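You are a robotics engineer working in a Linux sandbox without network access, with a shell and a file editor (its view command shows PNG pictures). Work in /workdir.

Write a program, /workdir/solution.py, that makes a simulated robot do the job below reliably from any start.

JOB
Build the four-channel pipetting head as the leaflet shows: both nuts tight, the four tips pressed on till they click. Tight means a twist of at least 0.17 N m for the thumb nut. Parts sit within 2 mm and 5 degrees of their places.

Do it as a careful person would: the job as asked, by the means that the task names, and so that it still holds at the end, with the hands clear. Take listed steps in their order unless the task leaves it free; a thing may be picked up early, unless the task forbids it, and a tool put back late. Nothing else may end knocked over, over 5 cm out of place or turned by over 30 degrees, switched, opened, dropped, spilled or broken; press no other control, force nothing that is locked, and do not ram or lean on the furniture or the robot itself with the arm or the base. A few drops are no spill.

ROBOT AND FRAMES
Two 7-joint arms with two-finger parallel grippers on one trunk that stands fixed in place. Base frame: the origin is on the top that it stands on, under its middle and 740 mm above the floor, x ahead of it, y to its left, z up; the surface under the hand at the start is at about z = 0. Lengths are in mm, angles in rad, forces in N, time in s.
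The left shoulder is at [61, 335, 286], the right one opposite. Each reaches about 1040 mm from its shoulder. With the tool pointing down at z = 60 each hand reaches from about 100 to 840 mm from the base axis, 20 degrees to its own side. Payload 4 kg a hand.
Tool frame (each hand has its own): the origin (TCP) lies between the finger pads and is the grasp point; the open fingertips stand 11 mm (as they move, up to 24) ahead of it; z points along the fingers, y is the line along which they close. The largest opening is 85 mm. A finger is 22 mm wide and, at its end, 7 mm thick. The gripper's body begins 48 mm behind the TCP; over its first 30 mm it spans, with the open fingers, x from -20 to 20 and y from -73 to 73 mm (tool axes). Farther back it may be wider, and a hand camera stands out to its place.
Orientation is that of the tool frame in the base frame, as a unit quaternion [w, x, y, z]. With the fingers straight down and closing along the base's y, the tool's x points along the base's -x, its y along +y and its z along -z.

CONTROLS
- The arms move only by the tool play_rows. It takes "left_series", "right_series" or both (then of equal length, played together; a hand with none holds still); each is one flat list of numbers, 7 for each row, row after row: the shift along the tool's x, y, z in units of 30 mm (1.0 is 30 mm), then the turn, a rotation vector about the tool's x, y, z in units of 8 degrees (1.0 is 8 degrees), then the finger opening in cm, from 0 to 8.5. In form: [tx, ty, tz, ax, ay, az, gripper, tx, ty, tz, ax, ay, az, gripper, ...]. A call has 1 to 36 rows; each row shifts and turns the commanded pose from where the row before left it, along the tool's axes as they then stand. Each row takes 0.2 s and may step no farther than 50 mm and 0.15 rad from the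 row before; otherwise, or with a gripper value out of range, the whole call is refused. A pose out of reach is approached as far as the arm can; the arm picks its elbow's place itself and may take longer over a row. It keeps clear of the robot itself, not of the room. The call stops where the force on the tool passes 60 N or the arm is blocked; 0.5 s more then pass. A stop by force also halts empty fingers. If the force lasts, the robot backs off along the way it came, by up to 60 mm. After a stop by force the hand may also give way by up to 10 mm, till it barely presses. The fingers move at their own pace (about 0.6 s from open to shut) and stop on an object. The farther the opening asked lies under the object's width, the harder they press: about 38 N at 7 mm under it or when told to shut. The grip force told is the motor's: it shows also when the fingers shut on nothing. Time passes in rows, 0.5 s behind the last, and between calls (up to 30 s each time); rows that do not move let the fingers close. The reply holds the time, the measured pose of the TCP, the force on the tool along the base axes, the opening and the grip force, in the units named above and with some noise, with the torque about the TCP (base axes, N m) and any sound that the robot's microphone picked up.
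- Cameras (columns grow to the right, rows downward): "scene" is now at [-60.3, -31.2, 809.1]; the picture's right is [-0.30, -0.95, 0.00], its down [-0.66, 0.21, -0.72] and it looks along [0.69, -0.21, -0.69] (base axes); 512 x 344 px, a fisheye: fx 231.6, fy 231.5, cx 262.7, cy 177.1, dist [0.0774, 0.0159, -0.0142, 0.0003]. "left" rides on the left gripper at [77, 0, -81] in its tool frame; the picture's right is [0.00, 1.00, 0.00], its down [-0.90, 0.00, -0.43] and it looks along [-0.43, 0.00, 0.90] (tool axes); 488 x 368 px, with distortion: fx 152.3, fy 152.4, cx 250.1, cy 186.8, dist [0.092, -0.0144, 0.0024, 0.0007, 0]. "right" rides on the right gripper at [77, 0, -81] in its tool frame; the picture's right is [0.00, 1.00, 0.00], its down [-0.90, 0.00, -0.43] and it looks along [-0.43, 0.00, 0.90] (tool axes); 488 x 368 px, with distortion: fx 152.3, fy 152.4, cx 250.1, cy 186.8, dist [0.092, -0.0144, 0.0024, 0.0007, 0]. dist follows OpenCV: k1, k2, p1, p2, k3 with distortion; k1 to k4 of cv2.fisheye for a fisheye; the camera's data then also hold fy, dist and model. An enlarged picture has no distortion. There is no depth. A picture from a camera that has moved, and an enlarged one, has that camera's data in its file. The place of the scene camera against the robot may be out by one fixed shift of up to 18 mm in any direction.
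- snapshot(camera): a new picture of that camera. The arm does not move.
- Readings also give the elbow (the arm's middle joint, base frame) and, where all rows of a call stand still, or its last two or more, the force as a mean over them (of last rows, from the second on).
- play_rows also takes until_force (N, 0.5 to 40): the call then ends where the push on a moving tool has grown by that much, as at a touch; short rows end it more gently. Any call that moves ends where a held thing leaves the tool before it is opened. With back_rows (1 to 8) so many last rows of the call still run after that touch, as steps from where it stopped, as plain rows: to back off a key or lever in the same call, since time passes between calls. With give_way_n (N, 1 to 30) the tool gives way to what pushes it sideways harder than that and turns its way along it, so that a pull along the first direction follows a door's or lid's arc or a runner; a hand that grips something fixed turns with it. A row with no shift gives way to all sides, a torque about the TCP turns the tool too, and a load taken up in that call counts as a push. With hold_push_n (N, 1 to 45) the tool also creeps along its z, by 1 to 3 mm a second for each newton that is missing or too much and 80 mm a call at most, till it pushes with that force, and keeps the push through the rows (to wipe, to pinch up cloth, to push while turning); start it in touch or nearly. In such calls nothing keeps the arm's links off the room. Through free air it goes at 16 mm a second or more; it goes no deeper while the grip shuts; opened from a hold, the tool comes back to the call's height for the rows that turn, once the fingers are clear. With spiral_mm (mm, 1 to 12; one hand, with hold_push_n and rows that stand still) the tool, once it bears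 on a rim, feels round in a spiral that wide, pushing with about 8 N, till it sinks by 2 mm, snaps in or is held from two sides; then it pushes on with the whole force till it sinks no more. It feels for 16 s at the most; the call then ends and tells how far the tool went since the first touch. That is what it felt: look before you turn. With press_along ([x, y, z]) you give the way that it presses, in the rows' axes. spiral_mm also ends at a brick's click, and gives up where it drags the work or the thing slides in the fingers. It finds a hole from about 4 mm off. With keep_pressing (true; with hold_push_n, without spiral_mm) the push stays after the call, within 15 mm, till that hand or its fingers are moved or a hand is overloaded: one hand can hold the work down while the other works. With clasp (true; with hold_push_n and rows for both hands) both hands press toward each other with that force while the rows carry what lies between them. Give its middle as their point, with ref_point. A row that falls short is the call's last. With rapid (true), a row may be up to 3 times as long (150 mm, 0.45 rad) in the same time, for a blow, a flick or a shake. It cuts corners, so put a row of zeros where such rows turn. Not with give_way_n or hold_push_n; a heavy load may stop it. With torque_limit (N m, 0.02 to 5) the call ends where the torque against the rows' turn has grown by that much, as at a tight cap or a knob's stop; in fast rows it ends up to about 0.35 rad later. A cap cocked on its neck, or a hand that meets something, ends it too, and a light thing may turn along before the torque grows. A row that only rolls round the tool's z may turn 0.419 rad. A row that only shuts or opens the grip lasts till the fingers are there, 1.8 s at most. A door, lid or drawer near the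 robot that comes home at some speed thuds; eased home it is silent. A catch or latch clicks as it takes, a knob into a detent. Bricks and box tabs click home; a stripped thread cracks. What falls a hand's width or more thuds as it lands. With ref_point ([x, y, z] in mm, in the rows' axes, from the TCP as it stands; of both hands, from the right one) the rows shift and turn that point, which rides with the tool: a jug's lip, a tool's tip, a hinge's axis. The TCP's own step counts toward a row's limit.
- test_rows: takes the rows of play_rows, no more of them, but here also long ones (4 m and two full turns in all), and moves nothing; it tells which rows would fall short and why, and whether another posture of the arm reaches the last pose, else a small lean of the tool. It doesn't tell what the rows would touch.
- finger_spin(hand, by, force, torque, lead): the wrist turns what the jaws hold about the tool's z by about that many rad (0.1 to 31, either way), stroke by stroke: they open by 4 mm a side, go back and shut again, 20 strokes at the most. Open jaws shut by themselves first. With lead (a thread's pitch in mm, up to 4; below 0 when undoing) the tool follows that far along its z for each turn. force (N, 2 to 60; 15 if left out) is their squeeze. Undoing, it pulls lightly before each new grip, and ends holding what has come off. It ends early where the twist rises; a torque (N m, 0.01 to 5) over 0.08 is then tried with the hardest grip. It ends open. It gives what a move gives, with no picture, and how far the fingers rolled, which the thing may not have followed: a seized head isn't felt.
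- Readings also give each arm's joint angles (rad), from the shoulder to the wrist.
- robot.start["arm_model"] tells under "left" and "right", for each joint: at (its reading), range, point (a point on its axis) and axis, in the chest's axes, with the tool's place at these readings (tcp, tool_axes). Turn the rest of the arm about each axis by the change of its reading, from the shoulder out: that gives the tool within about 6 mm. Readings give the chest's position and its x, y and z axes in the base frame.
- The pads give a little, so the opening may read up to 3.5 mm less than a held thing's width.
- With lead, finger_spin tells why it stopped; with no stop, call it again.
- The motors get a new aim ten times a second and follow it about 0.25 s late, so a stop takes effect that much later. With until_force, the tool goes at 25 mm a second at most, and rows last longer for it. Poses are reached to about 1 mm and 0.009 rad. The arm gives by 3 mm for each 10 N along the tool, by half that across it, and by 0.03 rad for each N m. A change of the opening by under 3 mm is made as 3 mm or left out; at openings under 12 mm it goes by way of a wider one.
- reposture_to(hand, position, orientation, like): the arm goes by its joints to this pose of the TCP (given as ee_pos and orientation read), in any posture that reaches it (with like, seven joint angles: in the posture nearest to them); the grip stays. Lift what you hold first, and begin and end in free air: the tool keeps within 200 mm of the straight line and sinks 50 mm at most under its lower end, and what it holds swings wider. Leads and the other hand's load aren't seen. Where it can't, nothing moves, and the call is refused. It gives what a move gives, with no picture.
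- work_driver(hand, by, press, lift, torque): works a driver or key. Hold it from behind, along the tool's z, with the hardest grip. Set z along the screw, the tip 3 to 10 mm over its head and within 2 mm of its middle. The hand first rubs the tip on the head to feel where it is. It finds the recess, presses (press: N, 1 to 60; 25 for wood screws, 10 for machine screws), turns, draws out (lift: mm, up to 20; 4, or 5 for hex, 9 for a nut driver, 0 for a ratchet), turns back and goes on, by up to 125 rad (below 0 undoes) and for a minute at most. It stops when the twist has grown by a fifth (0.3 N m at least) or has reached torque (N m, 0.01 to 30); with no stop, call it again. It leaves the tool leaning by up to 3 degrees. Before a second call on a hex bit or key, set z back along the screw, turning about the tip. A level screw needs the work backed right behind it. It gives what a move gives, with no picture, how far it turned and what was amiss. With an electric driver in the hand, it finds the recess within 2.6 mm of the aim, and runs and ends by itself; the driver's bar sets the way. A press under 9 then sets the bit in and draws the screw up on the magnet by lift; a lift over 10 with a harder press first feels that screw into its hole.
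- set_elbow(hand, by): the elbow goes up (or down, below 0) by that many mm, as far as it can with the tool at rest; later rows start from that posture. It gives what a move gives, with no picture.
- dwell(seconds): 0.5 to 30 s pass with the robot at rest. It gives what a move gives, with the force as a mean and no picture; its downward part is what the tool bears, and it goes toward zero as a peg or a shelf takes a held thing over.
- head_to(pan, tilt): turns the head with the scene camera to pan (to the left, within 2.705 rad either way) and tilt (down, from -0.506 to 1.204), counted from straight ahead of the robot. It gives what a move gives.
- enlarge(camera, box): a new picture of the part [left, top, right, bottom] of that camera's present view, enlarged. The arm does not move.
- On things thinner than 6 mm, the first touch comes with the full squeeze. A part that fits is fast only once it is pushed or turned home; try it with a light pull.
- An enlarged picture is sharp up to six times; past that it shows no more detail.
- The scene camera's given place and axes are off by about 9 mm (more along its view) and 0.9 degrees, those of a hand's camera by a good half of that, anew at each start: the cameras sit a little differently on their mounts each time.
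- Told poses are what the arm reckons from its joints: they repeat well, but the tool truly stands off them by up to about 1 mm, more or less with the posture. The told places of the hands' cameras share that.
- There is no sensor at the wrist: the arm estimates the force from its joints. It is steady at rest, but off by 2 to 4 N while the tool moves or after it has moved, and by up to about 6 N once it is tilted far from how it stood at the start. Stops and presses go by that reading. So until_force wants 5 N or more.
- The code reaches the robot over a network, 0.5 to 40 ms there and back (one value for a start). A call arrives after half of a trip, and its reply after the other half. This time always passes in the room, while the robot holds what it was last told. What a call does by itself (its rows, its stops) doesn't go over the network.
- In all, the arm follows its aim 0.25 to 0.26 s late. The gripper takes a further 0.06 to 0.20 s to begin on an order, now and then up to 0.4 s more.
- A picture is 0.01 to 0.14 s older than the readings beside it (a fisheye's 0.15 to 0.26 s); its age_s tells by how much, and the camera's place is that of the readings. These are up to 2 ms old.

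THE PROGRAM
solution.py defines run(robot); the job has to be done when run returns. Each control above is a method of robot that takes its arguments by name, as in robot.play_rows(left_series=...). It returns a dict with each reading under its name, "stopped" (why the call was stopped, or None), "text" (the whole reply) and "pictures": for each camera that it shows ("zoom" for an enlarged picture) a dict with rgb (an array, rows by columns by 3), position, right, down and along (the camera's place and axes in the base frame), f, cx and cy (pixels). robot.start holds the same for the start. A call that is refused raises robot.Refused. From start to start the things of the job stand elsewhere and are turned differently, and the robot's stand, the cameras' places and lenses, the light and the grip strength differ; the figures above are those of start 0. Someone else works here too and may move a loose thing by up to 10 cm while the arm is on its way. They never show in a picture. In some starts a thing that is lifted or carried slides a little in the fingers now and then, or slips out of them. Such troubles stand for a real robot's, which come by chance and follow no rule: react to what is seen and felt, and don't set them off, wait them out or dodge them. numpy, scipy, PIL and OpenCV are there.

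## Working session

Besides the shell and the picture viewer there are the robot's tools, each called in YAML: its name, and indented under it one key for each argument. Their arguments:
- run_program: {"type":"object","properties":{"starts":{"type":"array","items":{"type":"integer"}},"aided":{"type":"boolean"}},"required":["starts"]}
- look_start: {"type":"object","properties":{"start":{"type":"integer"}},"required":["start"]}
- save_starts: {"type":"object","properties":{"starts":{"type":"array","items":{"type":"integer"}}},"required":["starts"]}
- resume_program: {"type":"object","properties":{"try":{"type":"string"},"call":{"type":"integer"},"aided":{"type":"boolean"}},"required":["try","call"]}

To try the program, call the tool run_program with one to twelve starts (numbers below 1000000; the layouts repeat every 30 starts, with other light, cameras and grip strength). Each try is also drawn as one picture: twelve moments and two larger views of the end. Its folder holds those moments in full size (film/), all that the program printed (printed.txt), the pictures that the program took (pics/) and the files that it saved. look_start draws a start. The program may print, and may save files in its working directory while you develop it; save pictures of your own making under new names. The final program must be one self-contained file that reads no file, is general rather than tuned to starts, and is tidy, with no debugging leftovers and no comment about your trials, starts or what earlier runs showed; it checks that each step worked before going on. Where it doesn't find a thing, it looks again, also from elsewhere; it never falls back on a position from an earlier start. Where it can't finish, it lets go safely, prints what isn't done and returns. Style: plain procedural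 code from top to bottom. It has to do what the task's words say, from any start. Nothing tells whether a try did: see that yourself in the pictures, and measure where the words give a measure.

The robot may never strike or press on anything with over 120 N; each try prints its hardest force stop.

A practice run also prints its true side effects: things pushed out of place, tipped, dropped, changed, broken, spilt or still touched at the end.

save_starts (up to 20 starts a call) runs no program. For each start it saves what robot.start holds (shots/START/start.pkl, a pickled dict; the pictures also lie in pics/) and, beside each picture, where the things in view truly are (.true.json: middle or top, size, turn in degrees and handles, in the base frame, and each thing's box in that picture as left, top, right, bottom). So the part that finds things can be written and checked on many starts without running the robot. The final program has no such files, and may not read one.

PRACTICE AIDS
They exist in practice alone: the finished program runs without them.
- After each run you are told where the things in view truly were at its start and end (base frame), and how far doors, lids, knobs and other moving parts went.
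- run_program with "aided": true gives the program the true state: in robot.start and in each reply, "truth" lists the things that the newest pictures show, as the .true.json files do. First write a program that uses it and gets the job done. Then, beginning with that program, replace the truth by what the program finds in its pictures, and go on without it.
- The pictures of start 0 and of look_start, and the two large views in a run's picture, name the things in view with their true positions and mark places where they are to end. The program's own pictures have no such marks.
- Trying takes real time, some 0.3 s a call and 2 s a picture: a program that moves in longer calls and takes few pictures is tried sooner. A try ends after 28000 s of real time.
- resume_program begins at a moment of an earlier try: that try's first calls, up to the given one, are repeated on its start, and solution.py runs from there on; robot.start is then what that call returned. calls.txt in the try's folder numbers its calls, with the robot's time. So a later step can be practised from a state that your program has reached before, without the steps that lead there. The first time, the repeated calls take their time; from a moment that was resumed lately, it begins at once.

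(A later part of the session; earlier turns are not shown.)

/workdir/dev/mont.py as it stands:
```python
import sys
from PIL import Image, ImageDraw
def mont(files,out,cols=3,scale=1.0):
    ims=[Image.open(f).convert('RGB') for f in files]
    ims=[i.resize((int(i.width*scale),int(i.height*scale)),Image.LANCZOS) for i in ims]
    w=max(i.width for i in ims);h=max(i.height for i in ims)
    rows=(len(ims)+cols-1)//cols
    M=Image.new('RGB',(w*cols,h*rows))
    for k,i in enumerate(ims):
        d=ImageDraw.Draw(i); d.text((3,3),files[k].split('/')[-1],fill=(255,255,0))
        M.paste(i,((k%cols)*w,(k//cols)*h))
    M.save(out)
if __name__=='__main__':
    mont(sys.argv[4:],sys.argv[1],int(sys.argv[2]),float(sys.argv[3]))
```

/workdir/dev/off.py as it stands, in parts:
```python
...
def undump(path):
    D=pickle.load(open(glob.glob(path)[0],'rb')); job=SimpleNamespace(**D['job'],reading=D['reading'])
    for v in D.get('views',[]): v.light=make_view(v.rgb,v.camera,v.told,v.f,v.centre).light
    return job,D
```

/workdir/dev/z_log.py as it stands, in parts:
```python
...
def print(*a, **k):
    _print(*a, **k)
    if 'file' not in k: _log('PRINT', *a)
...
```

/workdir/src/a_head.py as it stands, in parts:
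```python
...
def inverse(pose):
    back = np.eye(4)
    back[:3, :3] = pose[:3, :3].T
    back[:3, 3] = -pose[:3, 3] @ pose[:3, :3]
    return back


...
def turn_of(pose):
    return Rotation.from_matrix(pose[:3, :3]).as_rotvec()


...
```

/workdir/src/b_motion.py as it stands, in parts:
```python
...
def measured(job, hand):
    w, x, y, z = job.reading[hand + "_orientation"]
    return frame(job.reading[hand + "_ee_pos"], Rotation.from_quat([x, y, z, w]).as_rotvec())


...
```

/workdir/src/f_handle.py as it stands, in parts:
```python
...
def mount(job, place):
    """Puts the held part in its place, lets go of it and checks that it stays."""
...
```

```bash
cd /workdir && cut -c1-200 runs/018_start7/log.txt | sed -n '/locate clamp/,$p' | grep -v "touch$" | head -70
```

```text
 593.8 c343 locate clamp right 0.77 [355.69 121.27  13.22] tilt 0.00 moved [ 3.21 -0.35 -0.78] TRUE d=[ 1.69  0.27 -0.78] tilt 0 044_loc.jpg
 593.8 c344 grasp clamp right hold [ 0.   0.  22.4] lean -0.00 tilt 0.00 roll -1.95 strain 0.25
 598.0 c346   feel 9 off [-0.29 -0.37 -0.32] F [-0.5, -1.1, 1.9] 
 610.0 c352   held 0.55 0.71 d [-0.67  1.56 -0.25] dlean -0.002 open 29.9 TRUE d=[-0.25  1.26 -1.08] tilt 0 045_held.jpg
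 610.0 c352   SLID [-0.67  0.   -0.25] -0.002
 612.8 c354   feel 9 off [ 1.35  0.7  23.96] F [-0.2, 0.4, 2.7] foot 141.5
 614.3 c356   held 0.58 0.67 d [ 0.26  1.32 -0.21] dlean -0.004 open 29.9 TRUE d=[ 0.06  0.19 -0.94] tilt 0 046_held.jpg
 617.8 c358   feel 9 off [-0.95  0.4  12.06] F [1.1, 1.1, 2.7] foot 129.6
 619.7 c360   held 0.42 0.70 d [-0.17  1.52 -0.32] dlean -0.129 open 29.9 TRUE d=[-0.43  0.01 -0.33] tilt 8 047_held.jpg
 619.7 c360   SLID [-0.17 -0.   -0.32] -0.129
 622.7 c362   feel 9 off [ 1.53 -0.22 24.15] F [0.1, 0.5, 3.1] foot 141.7
 624.3 c364   held 0.44 0.55 d [-0.02  1.55  0.13] dlean -0.008 open 29.9 TRUE d=[ 0.42  0.34 -0.73] tilt 1 048_held.jpg
 626.9 c366   feel 9 off [-0.31 -0.85 23.55] F [1.2, 0.5, 3.3] foot 141.0
 628.5 c368   held 0.51 0.54 d [0.2  1.2  0.03] dlean -0.006 open 29.9 TRUE d=[ 0.32  0.48 -0.35] tilt 1 049_held.jpg
 632.3 c370   feel 9 off [-0.1  -0.68  4.05] F [0.3, -0.4, 0.8] foot 121.6
 636.0 c373 seated clamp 0.51 [-0.05  0.02 -0.13] TRUE d=[ 1.96  0.79 -0.  ] tilt 0 050_seat.jpg real 1226
 641.7 c379 locate nut right 0.71 [330.78 -46.94   0.  ] tilt 0.00 moved [ 1.53 -0.04  0.  ] TRUE d=[1.78 0.06 0.  ] tilt 0 051_loc.jpg
 641.7 c380 grasp nut right hold [ 0.    0.   24.74] lean -0.00 tilt 0.00 roll 0.57 strain 0.46
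 646.1 c382   feel 9 off [ 0.22 -0.16  0.56] F [0.0, 1.1, 2.4] 
 653.3 c387   held 0.46 0.65 d [-0.6   1.62  0.86] dlean 0.029 open 23.7 TRUE d=[ 0.61  0.32 -0.5 ] tilt 0 052_held.jpg
 653.3 c387   SLID [-0.6   0.    0.86] 0.029
 656.2 c389   feel 9 off [-0.76  0.07  8.57] F [-1.7, 0.1, 1.9] foot 139.4
 657.8 c391   held 0.44 0.64 d [-0.79  1.48 -0.33] dlean -0.048 open 23.2 TRUE d=[-0.21  0.25 -1.53] tilt 4 053_held.jpg
 657.8 c391   SLID [-0.79  0.   -0.33] -0.048
 660.4 c393   feel 9 off [-0.06 -0.57  9.24] F [0.2, -0.4, 1.4] foot 140.0
 662.0 c395   held 0.52 0.62 d [0.11 1.5  0.37] dlean 0.001 open 23.2 TRUE d=[ 0.62 -0.54 -0.76] tilt 2 054_held.jpg
 664.6 c397   feel 9 off [0.33 0.66 9.64] F [1.1, 0.0, 1.5] foot 140.4
 666.1 c399   held 0.40 0.62 d [-0.02  1.85 -0.05] dlean -0.009 open 23.2 TRUE d=[ 0.19 -0.18 -0.77] tilt 2 055_held.jpg
 666.1 c399   SLID [-0.02 -0.   -0.05] -0.009
 668.7 c401   feel 9 off [0.1  0.35 9.47] F [1.0, -1.1, 2.1] foot 140.3
 670.2 c403   held 0.45 0.61 d [-0.09  1.7   0.19] dlean -0.013 open 23.2 TRUE d=[ 0.32 -0.63 -0.62] tilt 3 056_held.jpg
 670.2 c403   SLID [-0.09 -0.    0.19] -0.013
 672.9 c405   feel 9 off [ 0.1  -0.72  8.37] F [0.7, -0.8, 1.6] foot 139.2
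 674.4 c407   held 0.45 0.60 d [-0.13  1.71 -0.07] dlean -0.005 open 23.2 TRUE d=[ 0.16 -0.07 -1.43] tilt 2 057_held.jpg
 674.4 c407   SLID [-0.13  0.   -0.07] -0.005
 677.4 c409   feel 9 off [ 0.04 -0.53  1.23] F [0.6, -0.7, 1.6] foot 132.0
 681.1 c412 seated nut 0.71 [ 0.04 -0.66 -0.43] TRUE d=[1.57 0.79 0.3 ] tilt 0 058_seat.jpg real 1325
 688.7 c415   feel 9 off [ 0.13  0.01 -0.7 ] F [0.0, -1.8, 2.0] 
 688.7 c416     finger_spin right clock: 705.6 [0.955, 0.229, -0.042, 2.142, 0.012, 0.775, -2.695] [230.2, -67.4, 161.0] [-0.09, 0.03, 0.23]
 707.3 c418     finger_spin right clock: 725.5 [0.703, 0.25, -0.342, 2.133, 0.113, 0.778, -1.754] [230.4, -67.3, 160.5] [0.18, -0.12, 0.22]
 726.4 c420     finger_spin right clock: 743.0 [0.969, 0.229, -0.026, 2.145, 0.003, 0.768, -2.686] [230.3, -66.7, 159.9] [-0.05, 0.09, 0.22]
 744.7 c422     finger_spin right clock: 762.6 [0.698, 0.25, -0.354, 2.138, 0.127, 0.771, -1.77] [230.0, -67.0, 160.1] [0.18, 0.12, 0.12]
 763.5 c424     finger_spin right clock: 780.4 [0.963, 0.23, -0.035, 2.143, 0.012, 0.77, -2.697] [230.1, -67.1, 159.8] [0.07, -0.17, 0.14]
 782.1 c426     finger_spin right clock: 800.0 [0.695, 0.255, -0.363, 2.136, 0.133, 0.775, -1.782] [229.9, -66.8, 159.3] [0.26, 0.02, -0.03]
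 800.9 c428     finger_spin right clock: 817.8 [0.962, 0.232, -0.04, 2.147, 0.017, 0.764, -2.702] [230.3, -66.8, 158.6] [0.07, -0.02, 0.07]
 819.5 c430     finger_spin right clock: 837.4 [0.684, 0.253, -0.367, 2.142, 0.126, 0.763, -1.77] [229.8, -66.9, 158.5] [-0.25, 0.03, 0.14]
 838.3 c432     finger_spin right clock: 855.2 [0.97, 0.236, -0.023, 2.145, 0.005, 0.768, -2.681] [230.0, -67.6, 157.9] [0.0, -0.12, 0.14]
 856.9 c434     finger_spin right clock: 875.1 [0.696, 0.255, -0.353, 2.14, 0.126, 0.768, -1.768] [230.3, -67.5, 158.2] [0.03, 0.02, 0.06]
 876.0 c436     finger_spin right clock: 892.9 [0.974, 0.232, -0.03, 2.152, 0.021, 0.757, -2.716] [229.9, -67.6, 157.7] [0.09, 0.01, 0.04]
 894.6 c438     finger_spin right clock: 912.8 [0.691, 0.257, -0.361, 2.142, 0.127, 0.761, -1.77] [229.7, -66.5, 157.2] [0.3, 0.07, 0.2]
 913.7 c440     finger_spin right clock: 941.5 [0.817, 0.239, -0.204, 2.154, 0.065, 0.745, -1.695] [229.7, -66.9, 156.6] [0.03, 0.34, 0.15]
 942.5 c442     finger_spin right clock: 971.7 [0.857, 0.243, -0.157, 2.15, 0.052, 0.75, -1.759] [230.5, -67.2, 155.9] [0.08, 0.22, 0.0]
 972.6 c444     finger_spin right clock: 992.0 [1.037, 0.237, 0.051, 2.152, -0.014, 0.756, -2.655] [230.0, -66.9, 155.9] [0.21, 0.2, 0.04]
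 993.8 c446     finger_spin right clock: 1024.7 [0.661, 0.271, -0.398, 2.136, 0.145, 0.77, -1.173] [229.9, -67.2, 155.6] [0.29, -0.01, 0.11]
1026.1 c448     finger_spin right clock: 1045.6 [1.063, 0.236, 0.087, 2.155, -0.031, 0.752, -2.634] [230.3, -66.7, 155.7] [0.21, 0.12, 0.0]
1047.3 c450     finger_spin right clock: 1068.7 [0.808, 0.246, -0.218, 2.149, 0.079, 0.752, -1.714] [230.6, -67.3, 156.0] [0.14, 0.19, 0.21]
1069.6 c452     finger_spin right clock: 1098.2 [0.941, 0.239, -0.056, 2.152, 0.019, 0.752, -1.951] [231.0, -67.8, 155.5] [0.2, 0.18, 0.08]
1103.0 c455 PRINT Stopped: the thumb nut does not come tight. Not done: thumb nut, thumb nut, tip, tip, tip, tip
```

```bash
cd /workdir && cat > dev/e5.py <<'E'
exec(open('/workdir/dev/off.py').read())
for run in sys.argv[1:]:
  last=None
  for f in sorted(glob.glob(f'/workdir/runs/{run}/dbg/*_held.pkl')):
    job,D=undump(f);h=job.held;tool=measured(job,h.hand);v=D['views'][0]
    n=int(f.split('/')[-1][:3])
    if last==n-1: last=n; continue
    last=n
    d=v.told[:3,3]-(tool@job.mount[h.hand])[:3,3]
    print(run,n,h.hand,h.kind,'cam in tool',(inverse(tool)@v.told)[:3,3],'world diff',d,'tool y',tool[:2,1],'mount',job.mount[h.hand][:3,3], 'rot',turn_of(inverse(tool)@v.told))
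E
python3 dev/e5.py 018_start7; cat runs/018_start7/pics/$(ls runs/018_start7/pics | grep json | sed -n 40p); ls runs/018_start7/pics | head -5; grep -n "finger_spin" runs/018_start7/calls.txt | head -3
```

```text
018_start7 5 left piston cam in tool [ 75.5    0.25 -82.25] world diff [0.11 1.99 0.04] tool y [-0.93 -0.37] mount [ 77.3    1.09 -82.2 ] rot [-0.35 -0.35  1.54]
018_start7 8 left piston cam in tool [ 75.64   0.4  -82.43] world diff [0.7  1.65 0.23] tool y [-1.    0.01] mount [ 77.3    1.09 -82.2 ] rot [-0.35 -0.35  1.54]
018_start7 11 left piston cam in tool [ 76.14   0.85 -82.18] world diff [ 0.25  1.15 -0.02] tool y [-1.    0.01] mount [ 77.3    1.09 -82.2 ] rot [-0.35 -0.35  1.54]
018_start7 14 left piston cam in tool [ 75.7    0.89 -82.4 ] world diff [0.21 1.59 0.2 ] tool y [-1.  0.] mount [ 77.3    1.09 -82.2 ] rot [-0.35 -0.35  1.54]
018_start7 17 left guide cam in tool [ 75.91   0.79 -82.1 ] world diff [ 0.31  1.39 -0.11] tool y [-1.    0.01] mount [ 77.3    1.09 -82.2 ] rot [-0.35 -0.35  1.54]
018_start7 20 left ring cam in tool [ 75.66   0.66 -82.28] world diff [0.45 1.63 0.07] tool y [-1.    0.01] mount [ 77.3    1.09 -82.2 ] rot [-0.35 -0.35  1.54]
018_start7 23 left ring cam in tool [ 76.06   0.57 -82.08] world diff [ 0.53  1.24 -0.13] tool y [-1.    0.01] mount [ 77.3    1.09 -82.2 ] rot [-0.35 -0.35  1.54]
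018_start7 26 right ring cam in tool [ 76.58  -1.31 -81.11] world diff [ 1.97 -0.87 -0.04] tool y [-0.98 -0.2 ] mount [ 75.34   0.44 -81.15] rot [-0.35 -0.35  1.54]
018_start7 30 left ring cam in tool [ 77.05  -1.12 -82.24] world diff [-2.12  0.66  0.1 ] tool y [ 0.92 -0.39] mount [ 77.3    1.09 -82.2 ] rot [-0.35 -0.34  1.54]
018_start7 33 left cylinder cam in tool [ 75.84   0.75 -82.19] world diff [ 0.34  1.46 -0.02] tool y [-1.  0.] mount [ 77.3    1.09 -82.2 ] rot [-0.35 -0.35  1.54]
018_start7 36 left cylinder cam in tool [ 75.94   0.66 -82.09] world diff [ 0.45  1.35 -0.12] tool y [-1.    0.01] mount [ 77.3    1.09 -82.2 ] rot [-0.35 -0.35  1.54]
018_start7 39 left cylinder cam in tool [ 76.04   0.76 -82.03] world diff [ 0.34  1.25 -0.16] tool y [-1.    0.01] mount [ 77.3    1.09 -82.2 ] rot [-0.35 -0.35  1.54]
018_start7 42 right cylinder cam in tool [ 77.18  -0.93 -81.08] world diff [ 1.71 -1.53 -0.06] tool y [-0.98 -0.2 ] mount [ 75.34   0.44 -81.15] rot [-0.35 -0.35  1.54]
018_start7 45 right clamp cam in tool [ 77.15   1.61 -80.87] world diff [ 1.16  1.82 -0.28] tool y [1.   0.01] mount [ 75.34   0.44 -81.15] rot [-0.35 -0.35  1.54]
018_start7 52 right nut cam in tool [ 77.4    1.38 -81.19] world diff [0.93 2.06 0.05] tool y [1. 0.] mount [ 75.34   0.44 -81.15] rot [-0.35 -0.35  1.54]
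{"position": [-83.0, -0.1, 778.4], "right": [-0.0002, -1.0, 0.0], "down": [-0.8915, 0.0002, -0.4531], "along": [0.4531, -0.0001, -0.8915], "f": 1162.7, "cx": 652.2, "cy": 303.0, "age_s": 0.216}000_left.json
000_left.png
000_right.json
000_right.png
000_scene.json
416:416 705.6 s finger_spin
418:418 725.5 s finger_spin
420:420 743.0 s finger_spin
```

```bash
cd /workdir && cut -c1-190 runs/018_start0/log.txt | sed -n '90,135p' | grep -v "touch$"; echo; cut -c1-200 runs/018_start7/log.txt | sed -n '1,/locate clamp/p' | grep -v "touch$\|held\|grasp" | sed -n '22,80p'
```

```text
 367.9 c229   feel 9 off [-0.06  0.27  6.2 ] F [0.8, 0.7, 0.6] 
 371.3 c231 PRINT Trying again: the fingers did not get round the seal ring.
 376.3 c234 update right gone [] missing [] 035_upd.jpg
 376.3 c234     new ring [449.52 -58.     0.  ] tilt 0.00 TRUE d=[ 2.52  1.   -0.5 ] tilt 0
 376.3 c234   plan piston [420.94  22.12  -6.64] None 3s
 376.3 c234   plan ring [449.52 -58.     0.  ] ('right', np.float64(1.5), False) 1s
 376.3 c237     set_elbow right clock: 382.5 [1.072, 0.471, 0.461, 1.58, -0.225, 1.143, -1.349] [396.3, -5.0, 218.3] [-0.29, 0.22, -0.07]
 389.6 c241 locate ring right 0.82 [449.18 -58.04   0.  ] tilt 0.00 moved [-0.34 -0.03  0.  ] TRUE d=[ 2.18  0.96 -0.5 ] tilt 0 036_loc.jpg
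 389.6 c241   plan ring [449.18 -58.04   0.  ] ('right', np.float64(1.3), False) 1s
 389.6 c242 grasp ring right hold [ 0.   0.  25.5] lean -0.00 tilt 0.00 roll 0.37 strain 0.00
 394.8 c244   feel 9 off [ 0.12 -0.66  5.4 ] F [-0.3, 0.6, -0.3] 
 398.2 c246 PRINT Trying again: the fingers did not get round the seal ring.
 400.8 c249 update right gone [] missing [] 037_upd.jpg
 400.8 c249     new ring [448.93 -58.41   0.  ] tilt 0.00 TRUE d=[ 1.93  0.59 -0.5 ] tilt 0
 400.8 c249   plan piston [420.94  22.12  -6.64] None 4s
 400.8 c249   plan ring [448.93 -58.41   0.  ] ('right', np.float64(1.4), False) 1s
 409.7 c255 locate ring right 0.83 [449.03 -58.49   0.  ] tilt 0.00 moved [ 0.1  -0.08  0.  ] TRUE d=[ 2.03  0.51 -0.5 ] tilt 0 038_loc.jpg
 409.7 c255   plan ring [449.03 -58.49   0.  ] ('right', np.float64(1.3), False) 1s
 409.7 c256 grasp ring right hold [ 0.   0.  25.5] lean -0.00 tilt 0.00 roll 0.37 strain 0.00
 414.5 c258   feel 9 off [ 0.17 -0.51  4.9 ] F [-1.8, 0.0, 7.3] 
 418.0 c260 PRINT Trying again: the fingers did not get round the seal ring.
 423.0 c263 update right gone [] missing [] 039_upd.jpg
 423.0 c263     new ring [449.34 -57.78   0.  ] tilt 0.00 TRUE d=[ 2.34  1.22 -0.5 ] tilt 0
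 423.0 c263   plan piston [420.94  22.12  -6.64] None 4s
 423.0 c263   plan ring [449.34 -57.78   0.  ] ('right', np.float64(1.5), False) 1s
 434.7 c269 locate ring right 0.82 [449.16 -58.43   0.  ] tilt 0.00 moved [-0.18 -0.65  0.  ] TRUE d=[ 2.16  0.57 -0.5 ] tilt 0 040_loc.jpg
 434.7 c269   plan ring [449.16 -58.43   0.  ] ('right', np.float64(1.3), False) 1s
 434.7 c270 grasp ring right hold [ 0.   0.  25.5] lean -0.00 tilt 0.00 roll 0.37 strain 0.00
 439.9 c272   feel 9 off [-0.16 -0.27  5.1 ] F [0.1, 1.1, -0.3] 
 443.3 c274 PRINT Trying again: the fingers did not get round the seal ring.
 446.9 c277 update right gone [] missing [] 041_upd.jpg
 446.9 c277     new ring [449.36 -57.86   0.  ] tilt 0.00 TRUE d=[ 2.36  1.14 -0.5 ] tilt 0
 446.9 c277   plan piston [420.94  22.12  -6.64] None 4s
 446.9 c277   plan ring [449.36 -57.86   0.  ] ('right', np.float64(1.4), False) 1s
 457.4 c283 locate ring right 0.76 [449.43 -58.5    0.  ] tilt 0.00 moved [ 0.07 -0.64  0.  ] TRUE d=[ 2.43  0.5  -0.5 ] tilt 0 042_loc.jpg
 457.4 c283   plan ring [449.43 -58.5    0.  ] ('right', np.float64(1.3), False) 1s
 457.4 c284 grasp ring right hold [ 0.   0.  25.5] lean -0.00 tilt 0.00 roll 0.37 strain 0.00
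 462.6 c286   feel 9 off [0.27 0.1  4.6 ] F [0.8, 1.0, -0.4] 
 466.0 c288 PRINT Trying again: the fingers did not get round the seal ring.
 469.6 c291 update right gone [] missing [] 043_upd.jpg
 469.6 c291     new ring [449.17 -58.53   0.  ] tilt 0.00 TRUE d=[ 2.17  0.47 -0.5 ] tilt 0
 469.6 c291   plan piston [420.94  22.12  -6.64] None 4s
 469.6 c291   plan ring [449.17 -58.53   0.  ] ('right', np.float64(1.4), False) 1s

 259.6 c145 seated piston 0.37 [0.04 0.1  0.07] TRUE d=[-0.47  1.74 -0.5 ] tilt 0 015_seat.jpg real 468
 266.7 c151 locate guide left 0.76 [304.1   87.39  14.1 ] tilt 0.00 moved [-1.41  1.91  0.1 ] TRUE d=[0.1  0.39 0.1 ] tilt 0 016_loc.jpg
 270.9 c154   feel 9 off [ 0.1  -0.59  0.9 ] F [-0.6, 0.3, -0.6] 
 287.0 c161   feel 9 off [ 0.18 -0.04  2.7 ] F [-0.3, 1.7, 0.7] foot 62.2
 290.7 c164 seated guide 0.32 [-0.45 -0.29  0.1 ] TRUE d=[-0.17  1.23 -0.  ] tilt 0 018_seat.jpg real 532
 295.8 c169     set_elbow left clock: 298.2 [0.709, 0.485, -0.113, 1.815, 0.073, 0.845, 1.496] [362.4, 25.1, 140.7] [-0.34, -0.04, 0.06]
 300.4 c171 locate ring left 0.68 [375.65 -37.02   0.  ] tilt 0.00 moved [-0.87  1.76  0.  ] TRUE d=[-0.35  0.98 -0.5 ] tilt 0 019_loc.jpg
 304.9 c174   feel 9 off [-0.65  0.42  0.4 ] F [-1.8, 1.5, 0.2] 
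 313.4 c179   SLID [ 0.03  0.   -1.75] 0.026
 318.5 c181   feel 9 off [-0.32 -0.3   4.16] F [-1.9, 0.9, 6.1] foot 71.7
 322.6 c184 seated ring 0.27 [-0.64 -0.09  0.09] TRUE d=[ 0.13  1.73 -0.5 ] tilt 0 021_seat.jpg real 592
 328.6 c190 locate ring left 0.70 [ 320.51 -141.98    0.  ] tilt 0.00 moved [-0.73 -0.2   0.  ] TRUE d=[-1.49  1.02 -0.5 ] tilt 0 022_loc.jpg
 333.3 c193   feel 9 off [-0.21  0.08  0.8 ] F [0.9, 0.6, 0.2] 
 345.2 c200   feel 9 off [ 0.57 -0.79  2.4 ] F [0.1, -0.5, 4.0] foot 69.9
 348.9 c203 seated ring 0.26 [-1.1  -0.23  0.22] TRUE d=[-0.07  1.73 -0.5 ] tilt 0 024_seat.jpg real 643
 369.8 c212 locate ring right 0.86 [ 98.48 207.79   0.  ] tilt 0.00 moved [-0.27  0.75  0.  ] TRUE d=[ 1.48  0.79 -0.5 ] tilt 0 025_loc.jpg
 375.8 c215   feel 9 off [-0.28 -0.29  0.6 ] F [1.0, 1.1, 1.7] 
 385.6 c220   SLID [-0.76  0.   -1.29] 0.007
 388.5 c222   feel 9 off [ 0.99  0.72 36.5 ] F [-0.2, -0.6, 2.6] foot 104.0
 389.8 c224   SLID [-0.11  0.    0.28] 0.019
 394.6 c226   feel 9 off [-0.73 -0.61  3.45] F [0.6, 0.1, 1.7] foot 70.9
 398.2 c229 seated ring 0.38 [-0.33 -0.48  0.16] TRUE d=[ 2.02  1.29 -0.5 ] tilt 0 028_seat.jpg real 735
 409.4 c233 PRINT Trying again: the right hand did not get to [ 505. -447.  810.] (out of reach).
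 409.4 c234     test_rows left hand would fall short: row 17, 18, 19, 20, 21 (row 17: the arm would meet the other arm; short by 50.0 mm and 0.0 rad; another posture of the arm reaches the last pose)
 425.0 c241 PRINT Trying again: the left hand did not get to [  62. -214.  140.] (out of reach).
 437.0 c247 locate ring left 0.49 [ 119.61 -232.84    0.  ] tilt 0.00 moved [-0.62  0.41  0.  ] TRUE d=[-0.39  1.16 -0.5 ] tilt 0 029_loc.jpg
 442.5 c250   feel 9 off [0.28 0.43 0.06] F [-1.8, 0.5, 0.7] 
 454.9 c257   feel 9 off [ 0.48 -0.31  2.4 ] F [-1.7, -0.2, 3.4] foot 69.9
 458.6 c260 seated ring 0.32 [ 0.34 -0.54  0.16] TRUE d=[-0.47  1.74 -0.5 ] tilt 0 031_seat.jpg real 839
 466.3 c266 locate cylinder left 0.62 [ 281.86 -103.1     0.  ] tilt 0.00 moved [ 0.99 -1.6   0.  ] TRUE d=[-0.14  0.9  -0.35] tilt 0 032_loc.jpg
 472.1 c269   feel 9 off [0.34 0.1  0.4 ] F [-1.5, 0.7, 0.0] 
 486.1 c276   feel 9 off [ 0.38 -0.8   2.5 ] F [0.2, 2.5, 3.3] foot 79.0
 490.2 c279 seated cylinder 0.68 [-0.4  -0.15 -0.03] TRUE d=[-0.87  0.73 -0.35] tilt 0 034_seat.jpg real 900
 498.9 c285 locate cylinder left 0.61 [ 330.09 -211.03    0.  ] tilt 0.00 moved [-1.65  2.43  0.  ] TRUE d=[-0.91  0.97 -0.35] tilt 0 035_loc.jpg
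 504.7 c288   feel 9 off [-0.19  0.03  0.4 ] F [-0.3, -0.7, -0.1] 
 517.8 c295   feel 9 off [ 0.37 -0.02  2.5 ] F [-0.2, 2.5, 4.1] foot 79.0
 521.9 c298 seated cylinder 0.64 [-0.54  0.01  0.03] TRUE d=[-0.07  0.73 -0.35] tilt 0 037_seat.jpg real 963
 528.6 c304 locate cylinder left 0.50 [ 372.39 -210.89    0.  ] tilt 0.00 moved [ 1.39 -1.2   0.  ] TRUE d=[-0.61  1.11 -0.35] tilt 0 038_loc.jpg
 534.3 c307   feel 9 off [ 0.11 -0.01  0.3 ] F [0.0, 1.7, -0.3] 
 545.0 c314   feel 9 off [ 0.87 -0.53  2.3 ] F [-0.8, 2.9, 3.9] foot 78.8
 549.1 c317 seated cylinder 0.59 [-0.06 -0.52 -0.07] TRUE d=[-0.27  1.74 -0.35] tilt 0 040_seat.jpg real 1020
 565.1 c324 locate cylinder right 0.67 [ 376.53 -327.3     0.  ] tilt 0.00 moved [1.05 0.22 0.  ] TRUE d=[ 1.53  0.7  -0.35] tilt 0 041_loc.jpg
 569.5 c327   feel 9 off [-0.33 -0.5   0.7 ] F [0.7, -1.1, 2.4] 
 578.1 c332   SLID [-0.98 -0.   -0.7 ] -0.020
 582.4 c334   feel 9 off [-1.1   0.01  3.29] F [0.2, 1.3, 3.5] foot 79.8
 586.1 c337 seated cylinder 0.70 [-0.03 -0.49 -0.05] TRUE d=[ 2.16  0.29 -0.35] tilt 0 043_seat.jpg real 1089
 593.8 c343 locate clamp right 0.77 [355.69 121.27  13.22] tilt 0.00 moved [ 3.21 -0.35 -0.78] TRUE d=[ 1.69  0.27 -0.78] tilt 0 044_loc.jpg
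```

```bash
cd /workdir && cut -c1-200 runs/018_start1/log.txt | sed -n '/locate guide/,$p' | grep -v "touch$" | head -64; cut -c1-250 runs/018_start47/log.txt
```

```text
 276.2 c155 locate guide left 0.71 [392.57 300.17  16.14] tilt 0.00 moved [-1.11 -1.26  2.14] TRUE d=[-1.43 -0.83  2.14] tilt 0 016_loc.jpg
 276.2 c156 grasp guide left hold [ 0.   0.  22.4] lean -0.00 tilt 0.00 roll 1.21 strain 0.69
 280.3 c158   feel 9 off [ 0.43 -0.17  1.06] F [0.1, -1.2, 0.7] 
 292.9 c164   held 0.40 0.65 d [0.94 0.05 2.28] dlean 0.004 open 30.0 TRUE d=[0.6  1.75 1.44] tilt 0 017_held.jpg
 292.9 c164   SLID [0.94 0.   2.28] 0.004
 297.2 c166   feel 9 off [ 1.34  1.14 58.26] F [1.9, 0.1, 1.0] foot 117.8
 299.5 c168   held 0.61 0.61 d [-0.07  0.13 -0.19] dlean -0.015 open 30.0 TRUE d=[-0.11  0.64 -0.34] tilt 1 018_held.jpg
 303.6 c170   feel 9 off [-0.16  0.34 58.86] F [1.4, 1.8, 0.7] foot 118.4
 305.9 c172   held 0.62 0.65 d [-0.14 -0.11 -0.11] dlean 0.010 open 30.0 TRUE d=[-0.45  0.28 -0.14] tilt 1 019_held.jpg
 310.8 c174   feel 9 off [-0.66 -0.32 46.76] F [-1.4, -0.9, -2.2] foot 106.3
 313.7 c176   held 0.38 0.65 d [-0.96 -0.09 -0.34] dlean -0.143 open 30.0 TRUE d=[ 0.13  0.22 -0.84] tilt 8 020_held.jpg
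 313.7 c176   SLID [-0.96  0.   -0.34] -0.143
 321.6 c178   feel 9 off [ 0.88 -0.02  2.44] F [1.9, 2.7, 1.5] foot 61.9
 325.3 c181 seated guide 0.51 [ 0.9   0.75 -0.01] TRUE d=[-0.85 -0.84 -0.  ] tilt 0 021_seat.jpg real 625
 339.2 c188 locate ring left 0.65 [633.42 211.59   0.  ] tilt 0.00 moved [ 0.59 -0.38  0.  ] TRUE d=[-0.58 -1.41 -0.5 ] tilt 0 022_loc.jpg
 339.2 c189 grasp ring left hold [ 5.11  0.   26.56] lean 0.25 tilt 0.25 roll 1.78 strain 0.08
 344.0 c191   feel 9 off [-0.2  -0.38  0.7 ] F [-1.1, -0.2, 0.5] 
 357.6 c197   held 0.65 0.68 d [ 0.97  0.13 -0.88] dlean 0.013 open 15.1 TRUE d=[-0.4   1.3  -0.41] tilt 0 023_held.jpg
 360.6 c199   feel 9 off [ 1.31 -0.83 35.1 ] F [0.2, -1.3, 1.1] foot 102.6
 362.1 c201   held 0.57 0.66 d [ 0.01  0.34 -0.25] dlean -0.055 open 15.1 TRUE d=[-0.2   1.46 -0.3 ] tilt 3 024_held.jpg
 366.6 c203   feel 9 off [-0.39  0.87  2.7 ] F [0.0, 2.4, 6.6] foot 70.2
 370.6 c206 seated ring 0.22 [0.11 1.68 0.46] TRUE d=[-0.44 -1.35 -0.5 ] tilt 0 025_seat.jpg real 713
 378.2 c212 locate ring left 0.79 [529.27 268.84   0.  ] tilt 0.00 moved [-0.58  1.64  0.  ] TRUE d=[-0.73  0.84 -0.5 ] tilt 0 026_loc.jpg
 378.2 c213 grasp ring left hold [ 0.   0.  25.5] lean -0.00 tilt 0.00 roll -1.24 strain 0.00
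 382.5 c215   feel 9 off [0.53 0.06 0.7 ] F [-1.6, -0.6, -0.1] 
 390.7 c220   held 0.61 0.62 d [ 0.58  0.24 -0.59] dlean 0.013 open 15.7 TRUE d=[-0.04  0.87 -0.  ] tilt 0 027_held.jpg
 395.4 c222   feel 9 off [-0.29  0.71  2.7 ] F [-0.5, -0.5, 6.3] foot 70.2
 399.5 c225 seated ring 0.33 [0.35 1.4  0.16] TRUE d=[-0.71 -1.34 -0.5 ] tilt 0 028_seat.jpg real 764
 405.8 c231 locate ring left 0.72 [417.11  15.65   0.  ] tilt 0.00 moved [0.8  0.56 0.  ] TRUE d=[ 0.11  0.65 -0.5 ] tilt 0 029_loc.jpg
 405.8 c232 grasp ring left hold [ 0.   0.  25.5] lean -0.00 tilt 0.00 roll -1.44 strain 0.00
 410.3 c234   feel 9 off [-0.21  0.25  0.6 ] F [2.2, -1.4, 1.4] 
 417.7 c239   held 0.59 0.59 d [-0.37 -0.13 -0.64] dlean 0.011 open 15.1 TRUE d=[-0.2  -0.28 -0.3 ] tilt 0 030_held.jpg
 422.4 c241   feel 9 off [0.29 0.05 2.6 ] F [-0.4, -0.9, 4.1] foot 70.1
 426.1 c244 seated ring 0.35 [0.69 1.61 0.33] TRUE d=[-0.99 -1.34 -0.5 ] tilt 0 031_seat.jpg real 817
 426.1 c244   plan ring [387.16 105.92   7.6 ] ('left', np.float64(5.2), False) 6s
 439.7 c250 locate ring left 0.55 [387.57 106.02  10.23] tilt 1.56 moved [0.53 0.29 2.7 ] TRUE d=[0.77 0.44 2.3 ] tilt 90 032_loc.jpg
 439.7 c250   plan ring [387.57 106.02  10.23] ('left', np.float64(7.9), False) 4s
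 439.7 c251 grasp ring left hold [-0.12  0.   19.93] lean 2.10 tilt 0.54 roll 0.02 strain 0.00
 449.0 c253   feel 9 off [0.57 0.08 0.57] F [0.7, -2.8, 0.1] 
 459.0 c258   held 0.34 0.86 d [1.89 0.47 1.04] dlean -0.001 open 15.7 TRUE d=[ 0.93  2.45 -0.21] tilt 2 033_held.jpg
 459.0 c258   SLID [1.89 0.   1.04] -0.001
 462.3 c260   feel 8 off [0.6  0.04 0.42] F [-0.7, -0.8, -0.7] foot 13.7
 466.0 c262 set_down ring [555.51 254.3    9.04] 3.14
 466.0 c262   plan ring [555.51 254.3    9.04] None 4s
 466.0 c262   plan clamp [446.49 274.95  14.  ] ('left', np.float64(1.5), False) 0s
 466.0 c265     set_elbow left clock: 471.9 [-0.489, 1.225, -0.162, 1.175, -0.665, 1.468, 2.48] [566.5, 310.9, 45.5] [0.21, -0.08, 0.04]
 477.8 c269 locate clamp left 0.57 [448.81 275.27  14.91] tilt 0.00 moved [2.32 0.32 0.91] TRUE d=[-0.19  0.27  0.91] tilt 0 034_loc.jpg
 477.8 c269   plan clamp [448.81 275.27  14.91] ('left', np.float64(0.9), False) 0s
 477.8 c270 grasp clamp left hold [ 0.   0.  22.4] lean -0.00 tilt 0.00 roll -1.88 strain 0.35
 482.1 c272   feel 9 off [-0.51  0.53  0.09] F [0.3, -2.3, 2.1] 
 490.5 c277   held 0.54 0.58 d [-0.08 -0.54  1.34] dlean -0.000 open 30.0 TRUE d=[-0.06  0.    1.21] tilt 0 035_held.jpg
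 493.9 c279   feel 8 off [-0.65  0.27 -0.49] F [-0.2, -1.1, -0.4] foot 1.3
 497.5 c281 set_down clamp [428.44 -20.21   0.21] 0.00
 497.5 c281   plan ring [555.51 254.3    9.04] None 4s
 497.5 c281 PRINT Trying again: the seal ring cannot be gripped.
 497.5 c281   plan ring [555.51 254.3    9.04] None 3s
 497.5 c281 PRINT Trying again: the seal ring cannot be gripped.
 497.5 c281   plan ring [555.51 254.3    9.04] None 3s
 497.5 c281 PRINT Trying again: the seal ring cannot be gripped.
 497.5 c281   plan ring [555.51 254.3    9.04] None 4s
 497.5 c281 PRINT Trying again: the seal ring cannot be gripped.
 497.5 c281   plan ring [555.51 254.3    9.04] None 3s
 497.5 c281 PRINT Trying again: the seal ring cannot be gripped.
 497.5 c281   plan ring [555.51 254.3    9.04] None 3s
   1.3 c2     reposture_to left clock: 9.2 [0.569, 0.038, 0.007, 1.585, 0.0, 1.518, 0.005] [338.6, 153.1, 380.3] [0.05, -0.03, 0.11]
  13.9 c5     reposture_to right clock: 22.0 [-0.143, 0.042, -0.173, 1.583, 0.01, 1.515, -0.01] [389.8, -322.3, 380.0] [0.28, 0.05, -0.04]
  66.7 c36 calib left 0.74 [ 335.17 -151.88    0.  ] -0.7923 [ 2.71  0.39 11.54] [ 5.22 -0.61 -3.41] 001_calib.jpg
 107.4 c50 calib right 0.41 [ 338.47 -158.12    0.  ] -0.7795 [-3.31 -0.77 -0.32] [-6.67 -3.53 -1.19] 002_calib.jpg
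 107.4 c50 PRINT Stopped: the right camera does not show the head's foot. Not done: piston, piston, piston, piston, guide plate, seal ring, seal ring, seal ring, seal ring, cylinder, cylinder, cylinder, cylinder, clamp plate, thumb nut, thumb nut, ti
```

```bash
cd /workdir && python3 dev/mont.py pics/m.jpg 1 0.5 runs/018_start47/dbg/002_calib.jpg runs/018_start1/dbg/001_calib.jpg && python3 dev/mont.py pics/m2.jpg 4 0.8 runs/018_start7/dbg/{015,018,021,024,028,034,050,058}_seat.jpg runs/018_start1/dbg/{021,025,028}_seat.jpg runs/018_start0/dbg/029_seat.jpg
```

```text
(no output)
```

View /workdir/pics/m.jpg

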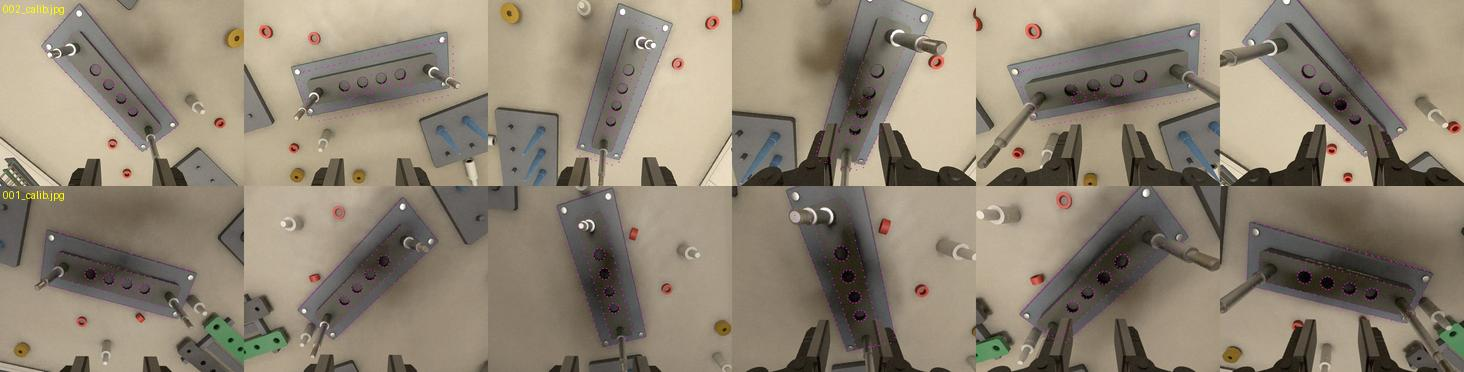

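View /workdir/pics/m2.jpg

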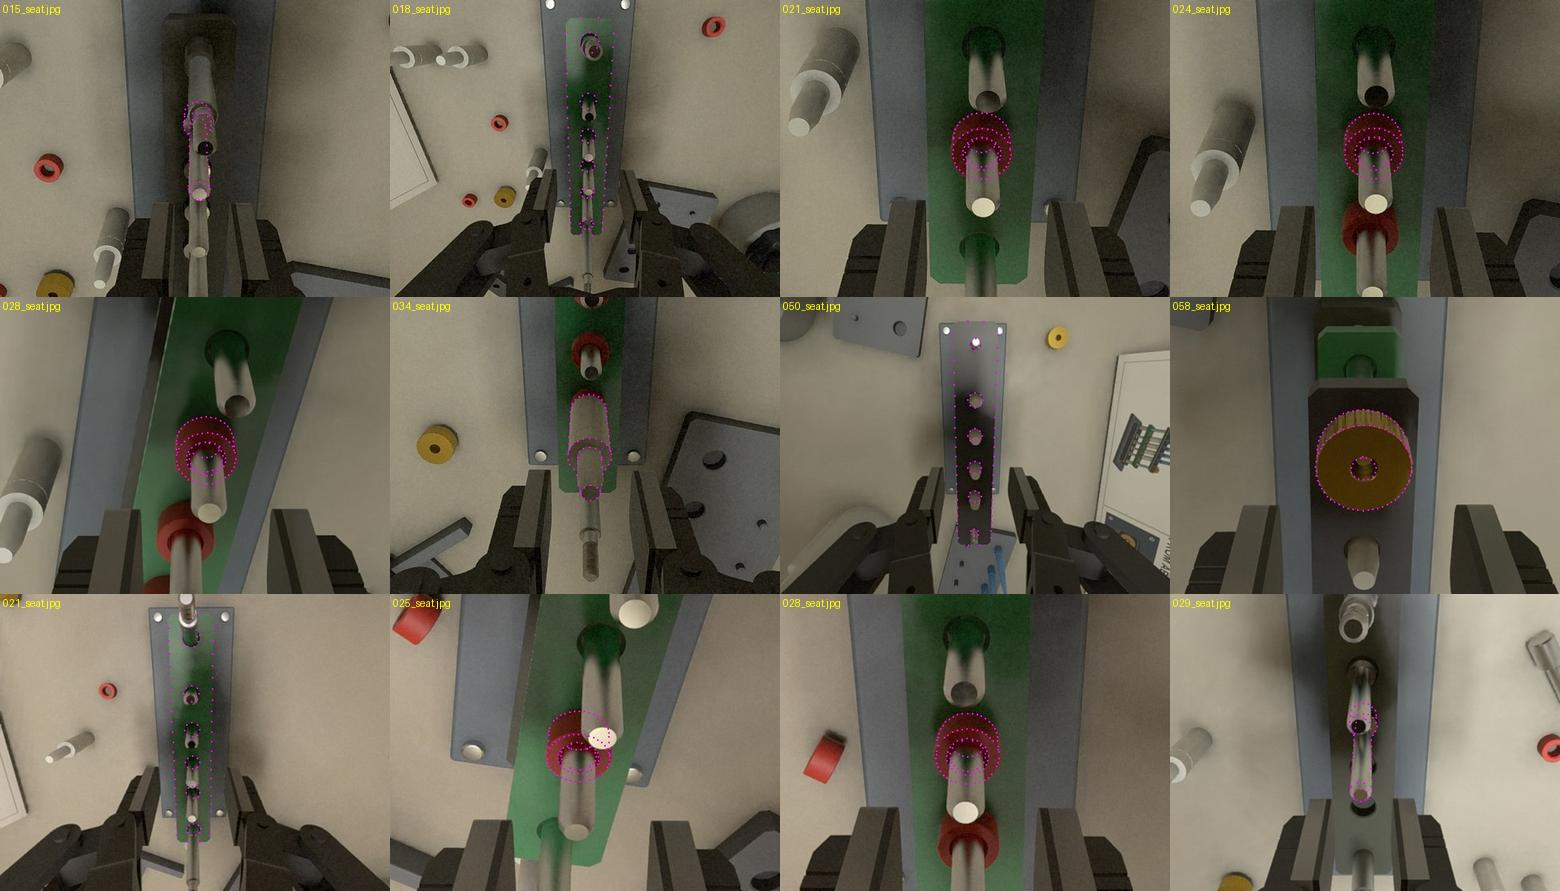

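```bash
cd /workdir && grep -l -i "spin\|twist" runs/*/printed.txt; grep -h -i "spin\|twist\|stroke" runs/0{09,10,11,12,13,14}*/printed.txt | cut -c1-420 | head -30; grep -n "finger_spin" dev/t*.py | cut -c1-260
```

```text
runs/013_start0/printed.txt
   spin [ 330.3 -123.2  154.5] F [1.3, 1.5, -0.1] open 35.2 0.1 None ['fingers rolled: 17.628', 'strokes: 6']
   spin [ 331. -123.  152.] F [0.6, 0.6, -0.9] open 35.2 0.1 None ['fingers rolled: 15.708', 'strokes: 6']
   spin [ 330.5 -122.5  152. ] F [1.3, 1.1, -0.6] open 35.2 0.1 the twist at the wrist rose to the torque asked for ['fingers rolled: 4.398', 'strokes: 4', 'stopped: the twist at the wrist rose to the torque asked for']
strokes: 4
stopped: the twist at the wrist rose to the torque asked for
```

```bash
cd /workdir && cut -c1-330 runs/013_start0/printed.txt | tail -50; grep -n "finger_spin" -B6 -A14 runs/013_start0/solution.py | cut -c1-200 | tail -50; cat runs/013_start0/calls.txt | tail -40 | tr '\n' ';'; grep -n "finger_spin" -A1 runs/018_start7/log.txt | tail -22 | cut -c1-200
```

```text
   lower [0. 0. 8.] [ 330.6 -122.5  158.6] F [1.0, 1.3, 0.8] open 23.6 29.5 stopped in row 3 (right hand): the force on the tool changed by as much as was asked; the commanded pose now lies on the row's line, as far along as the tool got ["stopped in row 3 (right hand): the force on the tool changed by as much as was asked; the 
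   spin [ 330.3 -123.2  154.5] F [1.3, 1.5, -0.1] open 35.2 0.1 None ['fingers rolled: 17.628', 'strokes: 6']
343.5 [-0.55, 0.06, -0.02] [-1.634, -1.206, -1.208, 2.059, -1.082, 1.682, -2.852] [0.008, 0.18, 0.984, -0.001]
   spin [ 331. -123.  152.] F [0.6, 0.6, -0.9] open 35.2 0.1 None ['fingers rolled: 15.708', 'strokes: 6']
413.9 [-0.21, 0.02, -0.13] [-1.639, -1.206, -1.227, 2.046, -1.075, 1.679, -2.878] [0.001, 0.186, 0.983, -0.008]
   spin [ 330.5 -122.5  152. ] F [1.3, 1.1, -0.6] open 35.2 0.1 the twist at the wrist rose to the torque asked for ['fingers rolled: 4.398', 'strokes: 4', 'stopped: the twist at the wrist rose to the torque asked for']
450.9 [-0.31, 0.22, -0.09] [-1.583, -0.791, -1.62, 2.049, -0.85, 1.199, -0.691] [0.005, 0.872, -0.489, 0.005]
clock: 450.9
left_ee_pos: [348.7, 349.7, 279.3]
left_orientation: [0.0, 0.708, -0.707, -0.001]
left_ft_force: [0.7, 1.4, 0.3]
left_mean force: [0.69, 1.45, 0.36]
left_torque: [0.07, -0.32, 0.07]
left_opening: 44.8
left_finger_force: 0.1
left_joint angles: [-0.127, -0.003, -0.056, 1.958, 0.002, 1.185, 1.641]
left_elbow: [57.1, 335.0, 707.0]
right_ee_pos: [330.5, -122.5, 152.0]
right_orientation: [0.005, 0.872, -0.489, 0.005]
right_ft_force: [1.3, 1.1, -0.6]
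right_mean force: [1.36, 1.04, -0.74]
right_torque: [-0.31, 0.22, -0.09]
right_opening: 35.2
right_finger_force: 0.1
right_joint angles: [-1.583, -0.791, -1.62, 2.049, -0.85, 1.199, -0.691]
right_elbow: [52.0, -26.9, 578.2]
chest position: [-0.0, 0.0, 285.7]
chest axes: [[1.0, 0.0, 0.0], [0.0, 1.0, 0.0], [0.0, 0.0, 1.0]]
head pan, tilt: [0.002, 1.0]
fingers rolled: 4.398
strokes: 4
stopped: the twist at the wrist rose to the torque asked for
451-def park(job,h): move(job,h,shifted(job.aim[h],[0,0,10]),tool_pose([350,SIDE[h]*350,280],SIDE[h]*np.pi/2))
452-
453-def run(robot):
454-    job=begin(robot);h='right';job.opening[h]=17
455-    g=shifted(job.aim[h],[0,0,-8]);lower(job,h,g,6,1)
456-    for i in range(3):
457:        job.reading=robot.finger_spin(hand=h,by=31,force=15,torque=0.25,lead=1.0)
458-        state(job,h,'spin');print(job.reading['clock'],job.reading[h+'_torque'],job.reading[h+'_joint angles'],job.reading[h+'_orientation'])
459-        if job.reading['stopped'] or 'twist' in job.reading['text']: break
460-    print(job.reading['text'])
461-    robot.snapshot(camera=h);robot.enlarge(camera='scene',box=[230,110,320,200])
101 212.9 s play_rows;102 213.0 s enlarge;103 217.5 s play_rows;104 218.8 s play_rows;105 221.2 s play_rows;106 222.7 s play_rows;107 224.0 s play_rows;108 225.9 s play_rows;109 229.0 s play_rows;110 233.6 s play_rows;111 233.6 s enlarge;112 236.0 s play_rows;113 237.5 s play_rows;114 239.4 s play_rows;115 239.4 s enlarge;116 244.6 s play_rows;117 245.9 s play_rows;118 247.7 s play_rows;119 250.0 s play_rows;120 251.9 s play_rows;121 253.8 s play_rows;122 257.2 s play_rows;123 261.9 s play_rows;124 262.0 s enlarge;125 264.4 s play_rows;126 265.7 s play_rows;127 267.6 s play_rows;128 267.6 s enlarge;129 272.2 s play_rows;130 273.5 s play_rows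;131 276.8 s play_rows;132 278.1 s head_to;133 278.1 s enlarge;134 279.1 s dwell;135 280.3 s play_rows;136 343.5 s finger_spin;137 413.9 s finger_spin;138 450.9 s finger_spin;139 450.9 s snapshot;140 450.9 s enlarge;148: 688.7 c416     finger_spin right clock: 705.6 [0.955, 0.229, -0.042, 2.142, 0.012, 0.775, -2.695] [230.2, -67.4, 161.0] [-0.09, 0.03, 0.23]
149: 707.3 c418     finger_spin right clock: 725.5 [0.703, 0.25, -0.342, 2.133, 0.113, 0.778, -1.754] [230.4, -67.3, 160.5] [0.18, -0.12, 0.22]
150: 726.4 c420     finger_spin right clock: 743.0 [0.969, 0.229, -0.026, 2.145, 0.003, 0.768, -2.686] [230.3, -66.7, 159.9] [-0.05, 0.09, 0.22]
151: 744.7 c422     finger_spin right clock: 762.6 [0.698, 0.25, -0.354, 2.138, 0.127, 0.771, -1.77] [230.0, -67.0, 160.1] [0.18, 0.12, 0.12]
152: 763.5 c424     finger_spin right clock: 780.4 [0.963, 0.23, -0.035, 2.143, 0.012, 0.77, -2.697] [230.1, -67.1, 159.8] [0.07, -0.17, 0.14]
153: 782.1 c426     finger_spin right clock: 800.0 [0.695, 0.255, -0.363, 2.136, 0.133, 0.775, -1.782] [229.9, -66.8, 159.3] [0.26, 0.02, -0.03]
154: 800.9 c428     finger_spin right clock: 817.8 [0.962, 0.232, -0.04, 2.147, 0.017, 0.764, -2.702] [230.3, -66.8, 158.6] [0.07, -0.02, 0.07]
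155: 819.5 c430     finger_spin right clock: 837.4 [0.684, 0.253, -0.367, 2.142, 0.126, 0.763, -1.77] [229.8, -66.9, 158.5] [-0.25, 0.03, 0.14]
156: 838.3 c432     finger_spin right clock: 855.2 [0.97, 0.236, -0.023, 2.145, 0.005, 0.768, -2.681] [230.0, -67.6, 157.9] [0.0, -0.12, 0.14]
157: 856.9 c434     finger_spin right clock: 875.1 [0.696, 0.255, -0.353, 2.14, 0.126, 0.768, -1.768] [230.3, -67.5, 158.2] [0.03, 0.02, 0.06]
158: 876.0 c436     finger_spin right clock: 892.9 [0.974, 0.232, -0.03, 2.152, 0.021, 0.757, -2.716] [229.9, -67.6, 157.7] [0.09, 0.01, 0.04]
159: 894.6 c438     finger_spin right clock: 912.8 [0.691, 0.257, -0.361, 2.142, 0.127, 0.761, -1.77] [229.7, -66.5, 157.2] [0.3, 0.07, 0.2]
160: 913.7 c440     finger_spin right clock: 941.5 [0.817, 0.239, -0.204, 2.154, 0.065, 0.745, -1.695] [229.7, -66.9, 156.6] [0.03, 0.34, 0.15]
161: 942.5 c442     finger_spin right clock: 971.7 [0.857, 0.243, -0.157, 2.15, 0.052, 0.75, -1.759] [230.5, -67.2, 155.9] [0.08, 0.22, 0.0]
162: 972.6 c444     finger_spin right clock: 992.0 [1.037, 0.237, 0.051, 2.152, -0.014, 0.756, -2.655] [230.0, -66.9, 155.9] [0.21, 0.2, 0.04]
163: 993.8 c446     finger_spin right clock: 1024.7 [0.661, 0.271, -0.398, 2.136, 0.145, 0.77, -1.173] [229.9, -67.2, 155.6] [0.29, -0.01, 0.11]
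164:1026.1 c448     finger_spin right clock: 1045.6 [1.063, 0.236, 0.087, 2.155, -0.031, 0.752, -2.634] [230.3, -66.7, 155.7] [0.21, 0.12, 0.0]
165:1047.3 c450     finger_spin right clock: 1068.7 [0.808, 0.246, -0.218, 2.149, 0.079, 0.752, -1.714] [230.6, -67.3, 156.0] [0.14, 0.19, 0.21]
166:1069.6 c452     finger_spin right clock: 1098.2 [0.941, 0.239, -0.056, 2.152, 0.019, 0.752, -1.951] [231.0, -67.8, 155.5] [0.2, 0.18, 0.08]
167-1103.0 c455 PRINT Stopped: the thumb nut does not come tight. Not done: thumb nut, thumb nut, tip, tip, tip, tip
```

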